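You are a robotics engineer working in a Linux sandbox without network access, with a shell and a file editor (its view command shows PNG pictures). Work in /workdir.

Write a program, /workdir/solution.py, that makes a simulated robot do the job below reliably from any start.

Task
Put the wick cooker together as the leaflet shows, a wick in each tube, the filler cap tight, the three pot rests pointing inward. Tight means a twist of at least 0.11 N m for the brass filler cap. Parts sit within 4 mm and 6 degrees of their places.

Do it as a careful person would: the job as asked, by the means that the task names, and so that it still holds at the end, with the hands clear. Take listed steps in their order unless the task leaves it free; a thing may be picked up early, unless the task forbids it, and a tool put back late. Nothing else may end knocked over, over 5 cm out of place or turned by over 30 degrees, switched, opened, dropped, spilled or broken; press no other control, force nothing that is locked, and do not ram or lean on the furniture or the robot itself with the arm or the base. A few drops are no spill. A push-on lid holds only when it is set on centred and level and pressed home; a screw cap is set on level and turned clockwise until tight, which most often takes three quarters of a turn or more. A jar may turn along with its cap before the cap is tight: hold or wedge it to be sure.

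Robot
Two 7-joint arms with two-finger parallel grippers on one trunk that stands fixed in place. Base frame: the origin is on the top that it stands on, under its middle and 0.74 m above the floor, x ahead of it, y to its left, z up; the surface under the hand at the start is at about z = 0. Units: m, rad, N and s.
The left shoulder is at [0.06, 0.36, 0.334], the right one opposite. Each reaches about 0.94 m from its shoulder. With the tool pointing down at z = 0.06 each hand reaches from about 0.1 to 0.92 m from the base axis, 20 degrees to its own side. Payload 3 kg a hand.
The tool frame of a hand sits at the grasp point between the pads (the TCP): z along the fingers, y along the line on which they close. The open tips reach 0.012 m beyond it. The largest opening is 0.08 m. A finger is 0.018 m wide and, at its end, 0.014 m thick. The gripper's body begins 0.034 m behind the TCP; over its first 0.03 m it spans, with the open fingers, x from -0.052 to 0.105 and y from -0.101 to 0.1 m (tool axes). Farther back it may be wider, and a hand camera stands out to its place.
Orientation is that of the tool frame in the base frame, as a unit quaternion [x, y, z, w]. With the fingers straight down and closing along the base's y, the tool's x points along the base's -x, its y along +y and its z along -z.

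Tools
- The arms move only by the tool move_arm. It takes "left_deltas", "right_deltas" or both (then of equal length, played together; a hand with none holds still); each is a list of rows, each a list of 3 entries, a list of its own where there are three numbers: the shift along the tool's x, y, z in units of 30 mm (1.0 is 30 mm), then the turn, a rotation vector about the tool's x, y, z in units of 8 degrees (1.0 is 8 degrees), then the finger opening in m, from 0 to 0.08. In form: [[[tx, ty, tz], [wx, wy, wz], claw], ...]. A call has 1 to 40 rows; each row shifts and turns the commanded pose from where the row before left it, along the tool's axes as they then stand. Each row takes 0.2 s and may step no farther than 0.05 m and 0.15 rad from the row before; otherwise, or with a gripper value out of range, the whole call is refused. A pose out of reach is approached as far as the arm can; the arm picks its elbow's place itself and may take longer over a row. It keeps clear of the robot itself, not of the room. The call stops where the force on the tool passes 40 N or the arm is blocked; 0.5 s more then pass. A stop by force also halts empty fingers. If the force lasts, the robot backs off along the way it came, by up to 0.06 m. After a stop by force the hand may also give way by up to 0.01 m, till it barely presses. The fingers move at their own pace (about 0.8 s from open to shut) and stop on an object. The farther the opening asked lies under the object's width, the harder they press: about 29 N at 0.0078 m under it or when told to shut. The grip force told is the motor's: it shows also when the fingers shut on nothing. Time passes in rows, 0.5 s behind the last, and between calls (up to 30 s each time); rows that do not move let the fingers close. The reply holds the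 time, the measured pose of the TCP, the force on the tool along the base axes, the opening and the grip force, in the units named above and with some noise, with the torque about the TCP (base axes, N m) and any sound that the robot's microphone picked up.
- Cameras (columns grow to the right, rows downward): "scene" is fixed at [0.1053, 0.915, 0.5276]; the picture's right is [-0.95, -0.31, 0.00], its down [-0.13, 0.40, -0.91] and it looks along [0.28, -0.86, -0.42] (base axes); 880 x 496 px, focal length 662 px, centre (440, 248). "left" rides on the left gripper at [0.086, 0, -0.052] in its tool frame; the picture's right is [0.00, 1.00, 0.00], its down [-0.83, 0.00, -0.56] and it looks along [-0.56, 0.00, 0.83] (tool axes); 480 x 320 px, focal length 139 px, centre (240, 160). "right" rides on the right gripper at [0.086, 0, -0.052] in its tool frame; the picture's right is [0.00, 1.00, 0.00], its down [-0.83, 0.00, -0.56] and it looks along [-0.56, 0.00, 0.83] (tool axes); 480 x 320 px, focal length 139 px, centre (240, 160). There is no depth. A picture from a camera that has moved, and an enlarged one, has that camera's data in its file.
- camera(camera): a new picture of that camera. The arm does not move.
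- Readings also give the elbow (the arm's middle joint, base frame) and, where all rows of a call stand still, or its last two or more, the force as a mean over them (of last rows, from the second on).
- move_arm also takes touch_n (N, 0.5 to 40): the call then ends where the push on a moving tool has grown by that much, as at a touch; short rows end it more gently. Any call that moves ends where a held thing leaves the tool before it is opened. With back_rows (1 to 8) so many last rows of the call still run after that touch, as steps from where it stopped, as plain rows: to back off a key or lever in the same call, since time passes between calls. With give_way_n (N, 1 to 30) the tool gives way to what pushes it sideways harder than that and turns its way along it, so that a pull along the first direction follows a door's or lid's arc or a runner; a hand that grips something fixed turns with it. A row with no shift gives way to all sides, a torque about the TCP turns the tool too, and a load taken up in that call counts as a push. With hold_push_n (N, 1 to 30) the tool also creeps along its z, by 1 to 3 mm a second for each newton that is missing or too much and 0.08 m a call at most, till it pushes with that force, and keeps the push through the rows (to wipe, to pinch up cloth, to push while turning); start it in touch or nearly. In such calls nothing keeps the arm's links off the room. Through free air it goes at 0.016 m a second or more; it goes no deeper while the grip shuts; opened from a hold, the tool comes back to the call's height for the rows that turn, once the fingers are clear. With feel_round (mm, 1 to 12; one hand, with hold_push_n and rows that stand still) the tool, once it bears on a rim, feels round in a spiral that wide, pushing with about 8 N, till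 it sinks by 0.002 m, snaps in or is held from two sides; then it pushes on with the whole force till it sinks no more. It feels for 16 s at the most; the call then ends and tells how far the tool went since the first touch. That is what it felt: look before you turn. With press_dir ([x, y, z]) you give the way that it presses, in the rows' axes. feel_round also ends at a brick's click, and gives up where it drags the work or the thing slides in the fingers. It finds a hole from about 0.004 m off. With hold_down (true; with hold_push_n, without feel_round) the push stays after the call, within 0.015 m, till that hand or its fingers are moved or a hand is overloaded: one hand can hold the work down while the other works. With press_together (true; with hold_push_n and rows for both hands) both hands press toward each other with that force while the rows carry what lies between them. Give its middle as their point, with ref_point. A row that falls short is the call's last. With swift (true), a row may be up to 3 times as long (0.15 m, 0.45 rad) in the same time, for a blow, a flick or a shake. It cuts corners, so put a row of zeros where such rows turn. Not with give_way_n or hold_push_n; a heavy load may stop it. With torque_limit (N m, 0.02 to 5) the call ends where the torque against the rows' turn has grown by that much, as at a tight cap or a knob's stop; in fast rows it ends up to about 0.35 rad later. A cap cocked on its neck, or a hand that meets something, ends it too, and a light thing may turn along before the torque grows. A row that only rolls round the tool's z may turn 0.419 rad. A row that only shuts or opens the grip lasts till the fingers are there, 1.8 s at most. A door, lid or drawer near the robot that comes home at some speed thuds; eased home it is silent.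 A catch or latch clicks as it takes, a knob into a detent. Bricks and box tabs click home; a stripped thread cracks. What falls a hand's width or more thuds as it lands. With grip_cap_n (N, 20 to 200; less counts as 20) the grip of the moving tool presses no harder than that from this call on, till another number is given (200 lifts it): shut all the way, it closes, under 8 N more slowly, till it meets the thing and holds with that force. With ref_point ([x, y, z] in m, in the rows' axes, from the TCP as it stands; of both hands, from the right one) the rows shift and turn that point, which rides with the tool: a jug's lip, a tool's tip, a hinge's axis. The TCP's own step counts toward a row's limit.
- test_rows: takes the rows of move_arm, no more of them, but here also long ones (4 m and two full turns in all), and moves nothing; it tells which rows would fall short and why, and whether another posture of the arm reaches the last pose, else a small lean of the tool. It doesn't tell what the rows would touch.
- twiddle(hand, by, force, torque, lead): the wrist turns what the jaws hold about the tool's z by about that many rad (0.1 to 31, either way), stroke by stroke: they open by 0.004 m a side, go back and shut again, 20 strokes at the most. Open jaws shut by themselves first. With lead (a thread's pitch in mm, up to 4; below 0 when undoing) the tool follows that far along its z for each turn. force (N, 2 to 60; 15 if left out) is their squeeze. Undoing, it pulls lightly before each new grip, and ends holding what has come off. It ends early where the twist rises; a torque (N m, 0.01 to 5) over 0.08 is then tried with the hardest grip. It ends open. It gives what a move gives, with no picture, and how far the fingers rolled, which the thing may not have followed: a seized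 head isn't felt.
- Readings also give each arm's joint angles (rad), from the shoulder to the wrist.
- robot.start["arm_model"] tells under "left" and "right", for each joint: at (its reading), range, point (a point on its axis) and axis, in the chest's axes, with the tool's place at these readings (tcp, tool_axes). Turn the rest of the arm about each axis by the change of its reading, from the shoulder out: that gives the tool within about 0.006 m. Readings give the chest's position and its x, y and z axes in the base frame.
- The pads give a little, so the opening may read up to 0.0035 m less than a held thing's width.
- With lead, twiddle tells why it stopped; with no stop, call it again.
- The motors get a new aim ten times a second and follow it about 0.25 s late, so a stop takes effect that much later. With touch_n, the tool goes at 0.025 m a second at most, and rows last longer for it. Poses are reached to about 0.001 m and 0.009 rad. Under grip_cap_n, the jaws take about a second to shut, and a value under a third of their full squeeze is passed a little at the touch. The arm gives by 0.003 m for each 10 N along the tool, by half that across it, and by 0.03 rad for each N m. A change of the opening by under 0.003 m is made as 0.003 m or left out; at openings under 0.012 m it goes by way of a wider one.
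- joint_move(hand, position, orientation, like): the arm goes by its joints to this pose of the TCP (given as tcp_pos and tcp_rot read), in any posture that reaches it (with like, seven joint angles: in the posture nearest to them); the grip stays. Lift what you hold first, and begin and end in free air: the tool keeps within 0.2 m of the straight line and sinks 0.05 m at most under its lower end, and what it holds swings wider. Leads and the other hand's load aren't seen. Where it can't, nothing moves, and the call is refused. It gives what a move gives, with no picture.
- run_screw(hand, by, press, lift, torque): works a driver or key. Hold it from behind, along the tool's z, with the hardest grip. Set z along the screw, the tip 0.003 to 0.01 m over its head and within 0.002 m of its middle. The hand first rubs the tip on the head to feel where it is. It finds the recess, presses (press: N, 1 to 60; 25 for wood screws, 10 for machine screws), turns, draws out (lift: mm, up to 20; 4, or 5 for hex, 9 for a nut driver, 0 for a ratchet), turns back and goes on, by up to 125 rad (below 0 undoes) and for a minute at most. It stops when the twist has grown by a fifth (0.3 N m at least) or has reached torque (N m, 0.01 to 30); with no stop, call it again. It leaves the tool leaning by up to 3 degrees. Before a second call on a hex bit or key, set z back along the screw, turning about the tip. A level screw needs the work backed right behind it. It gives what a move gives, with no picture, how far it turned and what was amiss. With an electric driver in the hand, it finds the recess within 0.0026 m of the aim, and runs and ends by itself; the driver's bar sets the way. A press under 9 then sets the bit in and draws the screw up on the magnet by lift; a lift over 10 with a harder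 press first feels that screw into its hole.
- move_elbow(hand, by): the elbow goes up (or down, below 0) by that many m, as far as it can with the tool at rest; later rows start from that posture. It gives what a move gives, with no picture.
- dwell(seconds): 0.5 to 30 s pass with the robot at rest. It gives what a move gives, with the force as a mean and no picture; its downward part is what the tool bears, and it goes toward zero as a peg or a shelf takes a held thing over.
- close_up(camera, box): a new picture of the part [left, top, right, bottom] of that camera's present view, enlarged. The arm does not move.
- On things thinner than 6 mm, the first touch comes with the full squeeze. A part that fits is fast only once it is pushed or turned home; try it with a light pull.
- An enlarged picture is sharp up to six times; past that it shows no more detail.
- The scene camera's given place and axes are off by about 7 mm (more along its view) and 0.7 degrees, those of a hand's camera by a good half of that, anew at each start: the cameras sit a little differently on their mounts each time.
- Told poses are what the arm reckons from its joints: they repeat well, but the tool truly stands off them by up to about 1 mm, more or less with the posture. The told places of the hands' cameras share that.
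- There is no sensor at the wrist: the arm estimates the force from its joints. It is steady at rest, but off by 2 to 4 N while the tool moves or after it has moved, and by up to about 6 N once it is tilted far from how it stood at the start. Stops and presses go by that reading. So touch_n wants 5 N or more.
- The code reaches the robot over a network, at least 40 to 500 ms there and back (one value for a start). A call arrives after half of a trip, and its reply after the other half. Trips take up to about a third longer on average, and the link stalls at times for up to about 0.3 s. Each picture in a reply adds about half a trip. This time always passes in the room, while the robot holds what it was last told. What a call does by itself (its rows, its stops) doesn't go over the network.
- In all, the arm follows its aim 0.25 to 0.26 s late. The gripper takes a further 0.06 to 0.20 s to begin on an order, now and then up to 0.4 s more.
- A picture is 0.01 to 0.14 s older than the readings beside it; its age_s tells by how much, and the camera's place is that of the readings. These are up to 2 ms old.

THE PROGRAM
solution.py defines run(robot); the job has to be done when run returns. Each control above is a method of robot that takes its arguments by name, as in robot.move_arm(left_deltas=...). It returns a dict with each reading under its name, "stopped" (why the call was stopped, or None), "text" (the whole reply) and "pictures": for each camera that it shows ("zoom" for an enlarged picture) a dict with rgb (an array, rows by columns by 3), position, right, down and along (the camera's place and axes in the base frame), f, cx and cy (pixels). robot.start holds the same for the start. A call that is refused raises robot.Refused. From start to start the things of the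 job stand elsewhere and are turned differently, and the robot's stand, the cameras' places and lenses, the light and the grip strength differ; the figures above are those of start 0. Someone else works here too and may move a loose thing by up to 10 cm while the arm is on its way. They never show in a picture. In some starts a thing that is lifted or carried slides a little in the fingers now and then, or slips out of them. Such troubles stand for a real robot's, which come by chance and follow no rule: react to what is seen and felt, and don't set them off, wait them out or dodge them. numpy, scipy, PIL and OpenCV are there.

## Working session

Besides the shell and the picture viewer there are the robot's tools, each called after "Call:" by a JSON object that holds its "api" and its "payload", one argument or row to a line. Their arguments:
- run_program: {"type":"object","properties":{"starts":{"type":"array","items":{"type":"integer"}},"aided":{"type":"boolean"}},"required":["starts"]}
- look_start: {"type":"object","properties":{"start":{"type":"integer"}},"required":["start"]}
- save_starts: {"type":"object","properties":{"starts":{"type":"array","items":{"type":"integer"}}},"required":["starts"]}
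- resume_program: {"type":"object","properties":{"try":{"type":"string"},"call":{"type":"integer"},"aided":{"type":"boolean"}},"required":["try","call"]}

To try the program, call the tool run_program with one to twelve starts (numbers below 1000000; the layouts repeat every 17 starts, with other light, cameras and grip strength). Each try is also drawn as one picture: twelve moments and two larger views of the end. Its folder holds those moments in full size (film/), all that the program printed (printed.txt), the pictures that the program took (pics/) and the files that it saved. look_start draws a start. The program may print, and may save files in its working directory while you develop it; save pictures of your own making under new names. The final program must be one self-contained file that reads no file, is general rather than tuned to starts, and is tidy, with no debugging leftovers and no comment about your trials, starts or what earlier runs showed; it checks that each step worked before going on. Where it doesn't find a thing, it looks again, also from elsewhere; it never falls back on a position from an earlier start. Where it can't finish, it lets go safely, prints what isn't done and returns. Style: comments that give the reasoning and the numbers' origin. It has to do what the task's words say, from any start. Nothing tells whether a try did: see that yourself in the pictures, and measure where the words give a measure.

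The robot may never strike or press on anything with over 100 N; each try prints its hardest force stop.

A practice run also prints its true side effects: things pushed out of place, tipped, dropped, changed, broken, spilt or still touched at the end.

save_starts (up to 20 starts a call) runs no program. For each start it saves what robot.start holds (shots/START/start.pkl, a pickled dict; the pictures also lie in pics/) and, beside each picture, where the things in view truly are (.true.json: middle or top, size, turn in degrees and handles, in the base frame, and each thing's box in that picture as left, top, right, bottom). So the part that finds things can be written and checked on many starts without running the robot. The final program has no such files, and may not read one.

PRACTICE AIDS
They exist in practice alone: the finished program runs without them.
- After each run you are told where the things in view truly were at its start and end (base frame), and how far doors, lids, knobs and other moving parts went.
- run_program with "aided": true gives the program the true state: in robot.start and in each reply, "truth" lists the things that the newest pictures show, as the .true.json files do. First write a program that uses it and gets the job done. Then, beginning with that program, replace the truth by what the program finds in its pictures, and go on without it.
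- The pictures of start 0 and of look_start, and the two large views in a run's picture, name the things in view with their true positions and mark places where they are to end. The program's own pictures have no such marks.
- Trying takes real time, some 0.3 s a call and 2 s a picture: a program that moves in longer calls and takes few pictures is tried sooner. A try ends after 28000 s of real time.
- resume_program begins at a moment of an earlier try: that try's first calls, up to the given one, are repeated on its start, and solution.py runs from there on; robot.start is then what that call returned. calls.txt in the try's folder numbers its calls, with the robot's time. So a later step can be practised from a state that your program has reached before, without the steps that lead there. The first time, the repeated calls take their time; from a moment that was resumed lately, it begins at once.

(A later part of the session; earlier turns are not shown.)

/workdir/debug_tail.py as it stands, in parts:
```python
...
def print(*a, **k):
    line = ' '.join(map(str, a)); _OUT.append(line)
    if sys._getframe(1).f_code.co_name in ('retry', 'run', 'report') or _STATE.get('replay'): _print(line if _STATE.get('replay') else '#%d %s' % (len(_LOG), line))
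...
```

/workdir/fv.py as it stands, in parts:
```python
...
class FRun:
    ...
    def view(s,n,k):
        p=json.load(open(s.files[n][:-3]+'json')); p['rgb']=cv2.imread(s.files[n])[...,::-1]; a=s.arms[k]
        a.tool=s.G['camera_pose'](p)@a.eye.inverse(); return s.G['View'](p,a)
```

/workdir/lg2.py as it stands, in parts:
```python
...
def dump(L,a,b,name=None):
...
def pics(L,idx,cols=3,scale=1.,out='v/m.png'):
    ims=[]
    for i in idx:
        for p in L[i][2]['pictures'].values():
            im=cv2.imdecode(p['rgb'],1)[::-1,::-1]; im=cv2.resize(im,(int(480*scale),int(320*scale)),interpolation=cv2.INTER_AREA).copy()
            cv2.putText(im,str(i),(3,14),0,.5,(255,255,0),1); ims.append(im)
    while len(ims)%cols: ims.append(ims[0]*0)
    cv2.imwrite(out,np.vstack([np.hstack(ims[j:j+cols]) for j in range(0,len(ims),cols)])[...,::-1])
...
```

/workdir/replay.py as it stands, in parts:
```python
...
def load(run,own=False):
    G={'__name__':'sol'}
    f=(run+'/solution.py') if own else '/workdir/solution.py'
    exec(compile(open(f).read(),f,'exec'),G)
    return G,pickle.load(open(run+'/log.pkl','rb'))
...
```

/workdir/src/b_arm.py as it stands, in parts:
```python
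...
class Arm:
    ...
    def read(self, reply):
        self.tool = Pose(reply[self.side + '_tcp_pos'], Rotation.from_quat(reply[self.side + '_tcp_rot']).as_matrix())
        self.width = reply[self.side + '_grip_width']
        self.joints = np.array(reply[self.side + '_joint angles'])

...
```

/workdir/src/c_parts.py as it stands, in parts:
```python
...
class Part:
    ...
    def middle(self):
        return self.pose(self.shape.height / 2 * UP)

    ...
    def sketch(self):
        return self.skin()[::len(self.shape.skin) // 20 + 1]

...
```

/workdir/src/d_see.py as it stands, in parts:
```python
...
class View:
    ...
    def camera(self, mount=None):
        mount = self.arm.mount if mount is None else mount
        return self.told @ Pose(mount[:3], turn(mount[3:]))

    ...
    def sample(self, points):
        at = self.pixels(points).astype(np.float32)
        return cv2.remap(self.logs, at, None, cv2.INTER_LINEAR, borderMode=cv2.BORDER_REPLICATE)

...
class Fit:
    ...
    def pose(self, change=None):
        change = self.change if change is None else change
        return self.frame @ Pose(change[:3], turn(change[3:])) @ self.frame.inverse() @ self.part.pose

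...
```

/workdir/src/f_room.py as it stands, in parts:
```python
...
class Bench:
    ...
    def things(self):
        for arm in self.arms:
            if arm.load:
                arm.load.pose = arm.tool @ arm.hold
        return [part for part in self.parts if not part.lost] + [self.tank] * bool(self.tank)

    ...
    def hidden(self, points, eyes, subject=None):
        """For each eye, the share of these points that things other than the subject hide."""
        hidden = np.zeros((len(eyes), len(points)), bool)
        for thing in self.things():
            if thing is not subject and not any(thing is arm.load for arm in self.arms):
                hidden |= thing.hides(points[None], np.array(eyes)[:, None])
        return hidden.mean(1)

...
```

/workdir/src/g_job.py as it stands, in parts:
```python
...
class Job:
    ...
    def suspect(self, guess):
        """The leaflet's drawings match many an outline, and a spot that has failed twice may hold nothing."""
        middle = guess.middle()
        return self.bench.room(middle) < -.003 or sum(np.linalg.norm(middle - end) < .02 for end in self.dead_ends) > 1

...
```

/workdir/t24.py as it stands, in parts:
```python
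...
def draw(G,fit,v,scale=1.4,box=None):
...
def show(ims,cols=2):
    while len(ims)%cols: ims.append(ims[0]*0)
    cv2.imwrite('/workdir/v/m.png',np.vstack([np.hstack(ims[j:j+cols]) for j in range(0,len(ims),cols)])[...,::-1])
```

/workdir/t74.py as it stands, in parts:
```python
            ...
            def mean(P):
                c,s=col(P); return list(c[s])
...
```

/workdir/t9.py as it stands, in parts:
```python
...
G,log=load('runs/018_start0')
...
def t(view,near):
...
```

```bash
cd /workdir; grep -v "fit #" runs/058_start42/debug.txt | cut -c1-150 | sed -n 3,75p
```

```text
== rest  call 2 t 661 cpu 1
  plan right [ 0.4541 -0.1467  0.1278] lean -1 yaw 180
  plan right [ 0.4524 -0.1467  0.1281] lean -3 yaw 180
  picked call 15 w 0.0050
DROP rest [ 0.3951 -0.0968  0.2976]
   SOUND 17 None ut the tool's z of: [4.363, -2.269] chest position: [-0.0001, 0.0, 0.3341] chest axes: [[1.0, 0.0, 0.0], [0.0, 1.0, 0.0], [0.0, 0.0, 
Trying again: a part slipped out of the right hand.
== rest  call 19 t 691 cpu 2
  scan [ 0.3969 -0.0972  0.    ]
  plan right [ 0.454  -0.1966  0.128 ] lean -1 yaw -180
  plan right [ 0.4526 -0.1969  0.1281] lean -3 yaw 180
  picked call 35 w 0.0050
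DONE
== rest  call 53 t 764 cpu 37
  plan right [ 0.4543 -0.2467  0.1282] lean -1 yaw -180
  plan right [ 0.4522 -0.2466  0.1281] lean -3 yaw 180
  picked call 63 w 0.0050
DROP rest [ 0.4651 -0.0453  0.3133]
   SOUND 65 None ut the tool's z of: [4.538, -1.047] chest position: [-0.0001, 0.0, 0.3341] chest axes: [[1.0, 0.0, 0.0], [0.0, 1.0, 0.0], [0.0, 0.0, 
Trying again: a part slipped out of the right hand.
== rest  call 67 t 785 cpu 38
  scan [ 0.4656 -0.0453  0.    ]
  shove [ 0.4252 -0.0892  0.0108] right [ 0.4398 -0.0828  0.0277] lean 20 yaw 135 way [-0.1089 -0.0942  0.    ] call 73
   STOP 76 move_arm stopped in row 28 (right hand): the force on the tool changed by as much as was asked; the commanded pose now lies on the row's li
   STOP 78 move_arm stopped in row 5 (right hand): the force on the tool changed by as much as was asked; the commanded pose now lies on the row's lin
Trying again: no pot rest was found within reach.
== rest  call 80 t 839 cpu 73
  scan [ 0.4252 -0.0892  0.    ]
  shove [ 0.4162 -0.0958  0.0104] right [ 0.4309 -0.0902  0.0272] lean 20 yaw 135 way [-0.0192 -0.1588  0.    ] call 87
   STOP 90 move_arm stopped in row 27 (right hand): the force on the tool changed by as much as was asked; the commanded pose now lies on the row's li
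Trying again: no pot rest was found within reach.
== rest  call 94 t 905 cpu 106
  scan [ 0.3969 -0.2546  0.    ]
  shove [ 0.3343 -0.1247  0.01  ] right [ 0.3838 -0.1338  0.0268] lean -20 yaw -45 way [-0.0526 -0.0989  0.    ] call 101
   STOP 104 move_arm stopped in row 29 (right hand): the force on the tool changed by as much as was asked; the commanded pose now lies on the row's l
   STOP 106 move_arm stopped in row 8 (right hand): the force on the tool changed by as much as was asked; the commanded pose now lies on the row's li
Trying again: no pot rest was found within reach.
== rest  call 108 t 963 cpu 137
  scan [ 0.3343 -0.1247  0.    ]
  shove [ 0.4088 -0.1543  0.0103] right [ 0.4208 -0.1434  0.0271] lean -20 yaw -30 way [-0.0444 -0.1537  0.    ] call 116
   STOP 120 move_arm stopped in row 29 (right hand): the force on the tool changed by as much as was asked; the commanded pose now lies on the row's l
   STOP 122 move_arm stopped in row 1 (right hand): the force on the tool changed by as much as was asked; the commanded pose now lies on the row's li
Trying again: no pot rest was found within reach.
== rest  call 124 t 1020 cpu 170
  scan [ 0.4088 -0.1543  0.    ]
  shove [ 0.4087 -0.1548  0.011 ] right [ 0.3929 -0.1634  0.0255] lean -0 yaw 75 way [ 0.0375 -0.1556  0.    ] call 132
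   STOP 136 move_arm stopped in row 30 (right hand): the force on the tool changed by as much as was asked; the commanded pose now lies on the row's l
   STOP 138 move_arm stopped in row 3 (right hand): the force on the tool changed by as much as was asked; the commanded pose now lies on the row's li
Trying again: no pot rest was found within reach.
== rest  call 140 t 1079 cpu 204
  scan [ 0.4087 -0.1548  0.    ]
  scan [ 0.3916 -0.1979 -0.    ]
  shove [ 0.349  -0.1371  0.0102] right [ 0.3319 -0.1316  0.0247] lean -0 yaw 60 way [ 0.0807 -0.052   0.    ] call 153
   STOP 156 move_arm stopped in row 29 (right hand): the force on the tool changed by as much as was asked; the commanded pose now lies on the row's l
   STOP 158 move_arm stopped in row 4 (right hand): the force on the tool changed by as much as was asked; the commanded pose now lies on the row's li
Trying again: no pot rest was found within reach.
== rest  call 160 t 1169 cpu 267
  scan [ 0.349  -0.1371  0.    ]
  scan [ 0.3916 -0.1979 -0.    ]
  shove [ 0.356  -0.1399  0.0101] right [ 0.3388 -0.1344  0.0246] lean -0 yaw 60 way [ 0.086  -0.0948  0.    ] call 174
   STOP 177 move_arm stopped in row 29 (right hand): the force on the tool changed by as much as was asked; the commanded pose now lies on the row's l
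   STOP 179 move_arm stopped in row 3 (right hand): the force on the tool changed by as much as was asked; the commanded pose now lies on the row's li
FAILED rest no pot rest was found within reach
== rest  call 181 t 1256 cpu 328
  scan [ 0.356  -0.1399  0.    ]
  scan [ 0.3916 -0.1979 -0.    ]
  scan [ 0.3316 -0.2177 -0.    ]
  scan [ 0.3623  0.0222 -0.    ]
  plan right [ 0.3818 -0.1252  0.0443] lean -33 yaw -34
Trying again: the pot rest is not where it was.
== rest  call 223 t 1420 cpu 440
  scan [ 0.3787 -0.1221  0.    ]
  scan [ 0.3916 -0.1979 -0.    ]
```

```bash
cd /workdir; python - <<'EOF' | cut -c1-175
import pickle
from lg2 import dump,pics
L=pickle.load(open('runs/058_start42/log.pkl','rb'))
for a,b in((76,78),(90,92),(104,106),(120,122),(136,138),(156,158)): dump(L,a,b)
idx=[i for i in range(19,490) if not isinstance(L[i][2],str) and L[i][2].get('pictures')]
sel=idx[:3]+[min(i for i in idx if i>k) for k in (67,80,94,108,124,140,160,181,215)]
pics(L,sel,3,.9)
for i in sel: print(i,[(t['centre'],t['yaw'],t['tilt']) for t in L[i][2]['truth'] if 'rest' in t['name'] and t['centre'][2]<.06])
EOF
```

```text
76 move_ r 32 {'touch_n': 6.0} [ 0.4409 -0.0832  0.0294] z [-0.239  0.247 -0.939] F [-0.8, 1.4, 0.8] w 0.0 stopped in row 28 (right hand): the force on the tool change
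77 move_ r 1 {} [ 0.4409 -0.0832  0.0293] z [-0.24   0.245 -0.94 ] F [-0.9, 1.7, 7.7] w 0.0 
78 move_ r 31 {'touch_n': 12.0} [ 0.4305 -0.0925  0.0299] z [-0.239  0.246 -0.939] F [1.7, 0.6, 0.1] w 0.0 stopped in row 5 (right hand): the force on the tool changed
90 move_ r 33 {'touch_n': 6.0} [ 0.4316 -0.0909  0.0298] z [-0.243  0.243 -0.939] F [-0.2, 1.2, -0.7] w 0.0 stopped in row 27 (right hand): the force on the tool change
91 move_ r 1 {} [ 0.4319 -0.0915  0.0296] z [-0.243  0.241 -0.939] F [-1.7, -0.2, 7.6] w 0.0 
92 move_ r 35 {'touch_n': 12.0} [ 0.4122 -0.2479  0.0271] z [-0.243  0.243 -0.939] F [0.8, -0.9, -1.9] w 0.0 
104 move_ r 33 {'touch_n': 6.0} [ 0.384  -0.134   0.0277] z [-0.244  0.244 -0.939] F [-0.3, 0.8, -0.3] w 0.0 stopped in row 29 (right hand): the force on the tool change
105 move_ r 1 {} [ 0.3841 -0.134   0.0277] z [-0.244  0.244 -0.939] F [-2.1, 1.0, 5.1] w 0.0 
106 move_ r 25 {'touch_n': 12.0} [ 0.3729 -0.1563  0.0274] z [-0.237  0.247 -0.94 ] F [0.0, 1.4, 2.0] w 0.0 stopped in row 8 (right hand): the force on the tool changed
120 move_ r 33 {'touch_n': 6.0} [ 0.4216 -0.1436  0.0278] z [-0.299  0.172 -0.939] F [2.1, 2.0, 0.5] w 0.0 stopped in row 29 (right hand): the force on the tool change
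121 move_ r 1 {} [ 0.4218 -0.1435  0.0277] z [-0.297  0.171 -0.939] F [1.7, 3.4, 3.4] w 0.0 
122 move_ r 34 {'touch_n': 12.0} [ 0.4221 -0.1436  0.0277] z [-0.297  0.171 -0.939] F [1.5, 1.8, 2.2] w 0.0 stopped in row 1 (right hand): the force on the tool changed
136 move_ r 33 {'touch_n': 6.0} [ 0.3931 -0.1637  0.0254] z [-0.003  0.    -1.   ] F [1.8, 1.1, -0.7] w 0.0 stopped in row 30 (right hand): the force on the tool change
137 move_ r 1 {} [ 0.3933 -0.1637  0.0253] z [-0.001  0.002 -1.   ] F [1.2, 0.4, 4.1] w 0.0 
138 move_ r 34 {'touch_n': 12.0} [ 0.3935 -0.1635  0.0252] z [-0.001  0.002 -1.   ] F [1.0, 2.6, 5.4] w 0.0 stopped in row 3 (right hand): the force on the tool changed
156 move_ r 33 {'touch_n': 6.0} [ 0.332  -0.1315  0.0254] z [ 0.002  0.001 -1.   ] F [0.8, 1.8, -1.7] w 0.0 stopped in row 29 (right hand): the force on the tool change
157 move_ r 1 {} [ 0.3321 -0.1315  0.0251] z [ 0.002  0.001 -1.   ] F [-1.4, -0.2, 6.7] w 0.0 
158 move_ r 22 {'touch_n': 12.0} [ 0.3385 -0.1352  0.0253] z [ 0.  0. -1.] F [-0.3, 0.8, -1.3] w 0.0 stopped in row 4 (right hand): the force on the tool changed
20 [([0.332, -0.14, 0.011], 76.0, 90)]
22 [([0.332, -0.14, 0.011], 76.0, 90)]
24 [([0.332, -0.14, 0.011], 76.0, 90)]
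68 [([0.332, -0.14, 0.011], 76.0, 90), ([0.429, -0.105, 0.014], 101.0, 90)]
82 [([0.332, -0.14, 0.011], 76.0, 90), ([0.419, -0.112, 0.015], 98.0, 90)]
96 [([0.331, -0.14, 0.011], 76.0, 90), ([0.419, -0.162, 0.011], 108.0, 90)]
110 [([0.328, -0.147, 0.011], 72.0, 90), ([0.418, -0.17, 0.011], 119.0, 90)]
126 [([0.328, -0.147, 0.011], 72.0, 90), ([0.418, -0.17, 0.011], 119.0, 90)]
142 [([0.328, -0.147, 0.011], 72.0, 90), ([0.417, -0.168, 0.011], 119.0, 90)]
162 [([0.329, -0.148, 0.011], 72.0, 90), ([0.418, -0.169, 0.011], 119.0, 90)]
183 [([0.333, -0.152, 0.011], 72.0, 90), ([0.422, -0.172, 0.011], 124.0, 90)]
220 [([0.333, -0.152, 0.011], 72.0, 90), ([0.422, -0.172, 0.011], 124.0, 90)]
```

View /workdir/v/m.png

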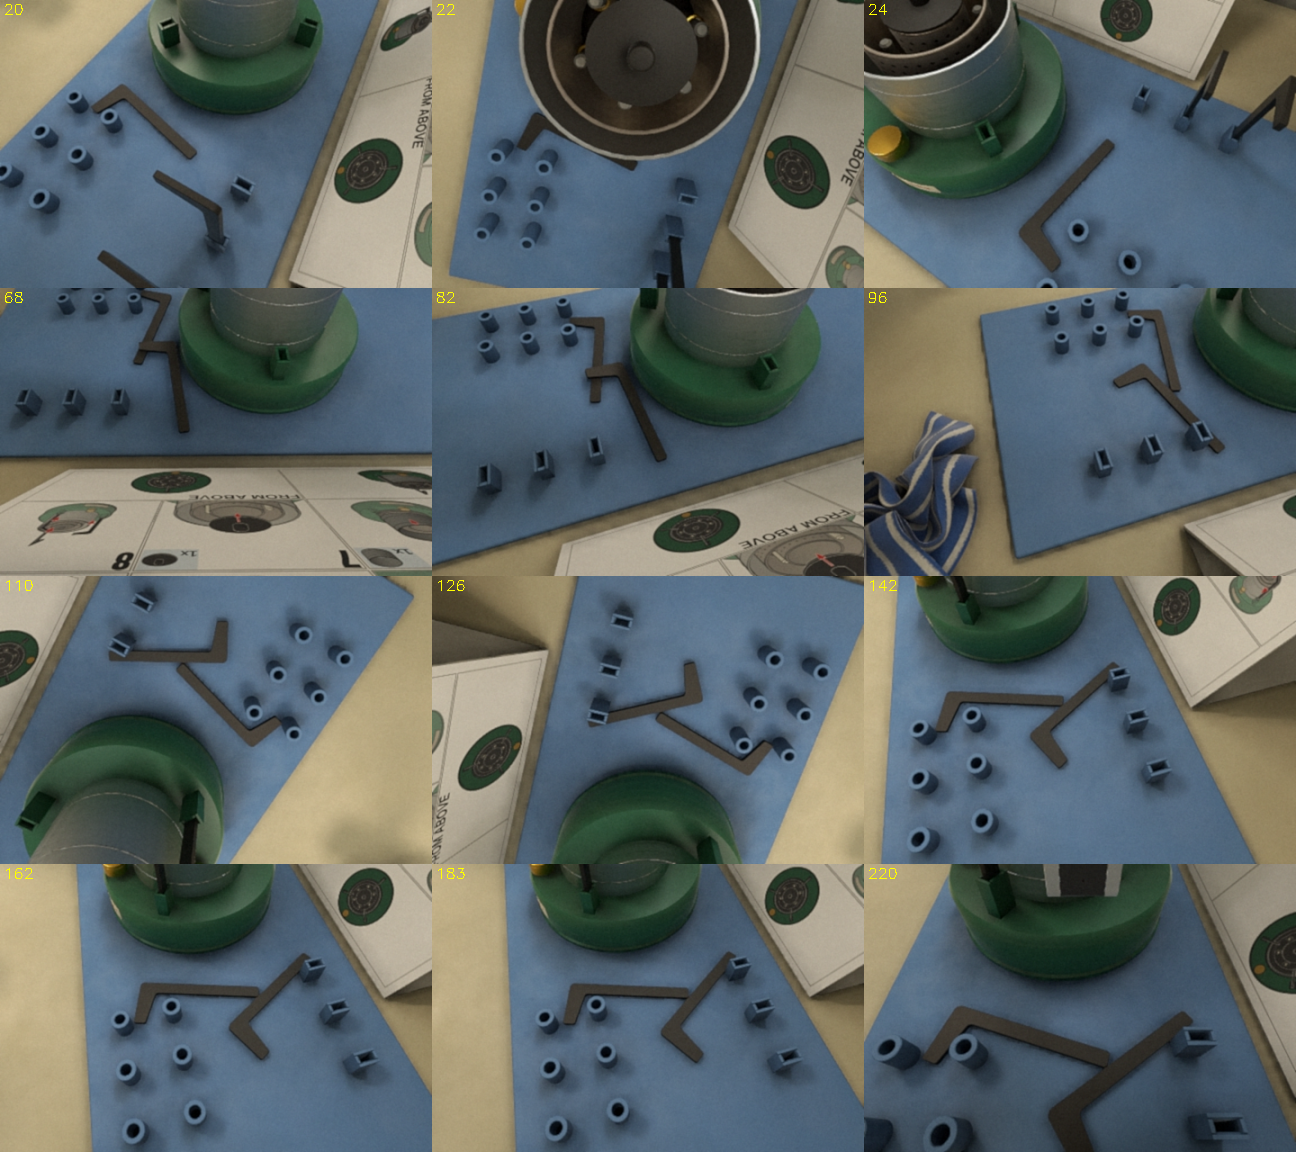

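```bash
cd /workdir; cat > t83.py <<'EOF'
"""offline: find_fallen on recorded views: python t83.py RUN:START STATE x y i j k"""
import sys,time,numpy as np,t24
G=t24.lib(); exec(open('xstate.py').read(),G); np.set_printoptions(precision=3)
class Rb: pass
job=G['restore'](Rb(),sys.argv[2]); r=t24.Run(G,sys.argv[1]); b=job.bench
for a in job.arms: r.arms[a.side].cast=a.cast
if 'all' in sys.argv: b.parts=[p for p in b.parts if p.seat]
else: b.parts=[p for p in b.parts if p.seat or p.pose.p[1]<-.17]
views=[r.view(int(i)) for i in sys.argv[5:] if i!='all']; mid=np.array([float(sys.argv[3]),float(sys.argv[4]),0])
chart=G['Chart'](views,mid,.23); eyes=[v.camera().p for v in views]
print([(t['centre'],t['yaw']) for t in views[0].truth or [] if 'rest' in t['name'] and t['centre'][2]<.06])
ims=[]
for g in G['lying_guesses']('rest',chart,6):
    f=G['locate'](g,views,b.things(),b.ground); p=G['Part']('rest',f.pose())
    print('guess',g.middle(),g.pose.R[:,2].round(2),'hid %.2f'%b.hidden(g.sketch(),eyes).mean(),'sus',job.suspect(g),'-> sup %.2f col %.2f'%(f.support,G['stands_out'](p,views,b.things())),p.pose([.017,0,.064]))
    if len(ims)<6: ims+=[t24.draw(G,f,v,.85) for v in views]
t24.show(ims,3)
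for t in views[0].truth or []:
    if 'rest' in t['name'] and t['centre'][2]<.06:
        yaw=np.radians(t['yaw']); 
        for v in views:
            for sg in (1,-1):
                pt=np.array(t['centre'])+sg*.017*np.array([np.cos(yaw),np.sin(yaw),0]); print(v.n,np.round(G['tint'](v,v.sample(pt[None,None])),2).ravel(),end='  ')
            print()
EOF
python t83.py 058:42 054_42_348 .397 -.097 20 22 24
```

```text
[([0.332, -0.14, 0.011], 76.0)]
guess [ 0.333 -0.123  0.003] [-0.99  0.16  0.  ] hid 0.18 sus True -> sup 0.83 col 0.73 [ 0.33  -0.139  0.002]
guess [ 0.263 -0.159  0.003] [0.45 0.89 0.  ] hid 0.07 sus True -> sup 0.44 col 0.34 [ 0.279 -0.166  0.01 ]
guess [ 0.279 -0.119  0.003] [0.45 0.89 0.  ] hid 0.25 sus True -> sup 0.40 col 0.36 [ 0.3   -0.124  0.011]
guess [ 0.367 -0.129  0.003] [-0.99  0.16  0.  ] hid 0.18 sus True -> sup 0.43 col 0.19 [ 0.361 -0.148  0.011]
guess [ 0.243 -0.083  0.011] [ 0.81 -0.59  0.  ] hid 0.00 sus False -> sup 0.22 col 0.11 [ 0.233 -0.098  0.011]
guess [ 0.313 -0.175  0.003] [0.31 0.95 0.  ] hid 0.12 sus True -> sup 0.33 col -0.15 [ 0.327 -0.182  0.01 ]
20 [ 0.02  0.01 -0.2 ]  20 [-0.29  0.33  0.37]  
22 [ 0.02  0.   -0.6 ]  22 [-0.32  0.34  0.27]  
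24 [-0.    0.04 -0.35]  24 [-0.3   0.33  0.32]  
```

View /workdir/v/m.png

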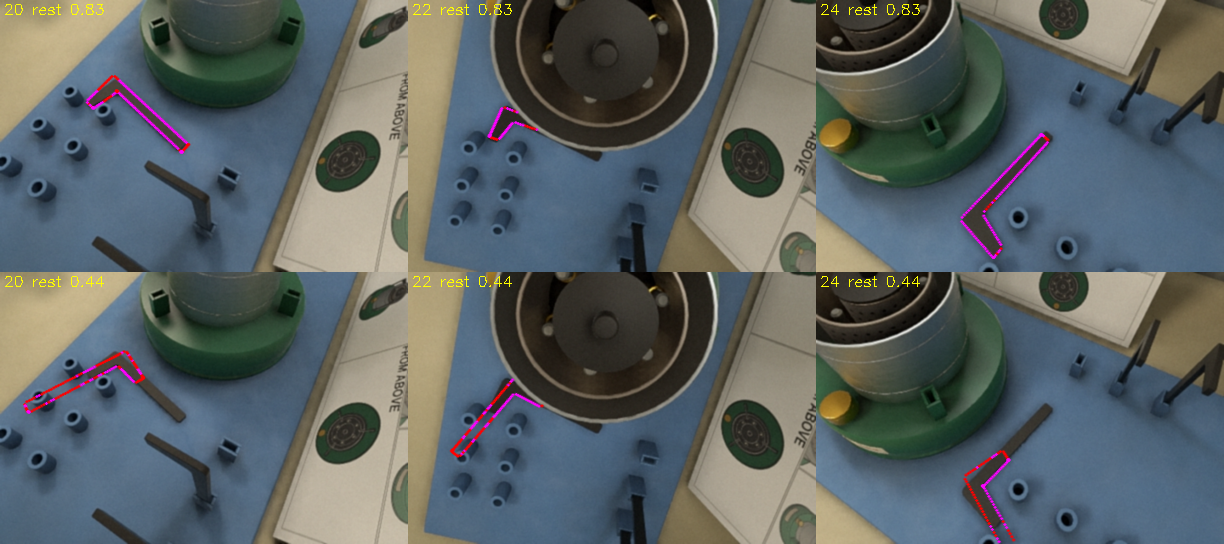

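```bash
cd /workdir; wc -l src/*.py
```

```text
   105 src/a_head.py
   206 src/b_arm.py
   170 src/c_parts.py
   210 src/d_see.py
   255 src/e_find.py
   254 src/f_room.py
   811 src/g_job.py
  2011 total
```

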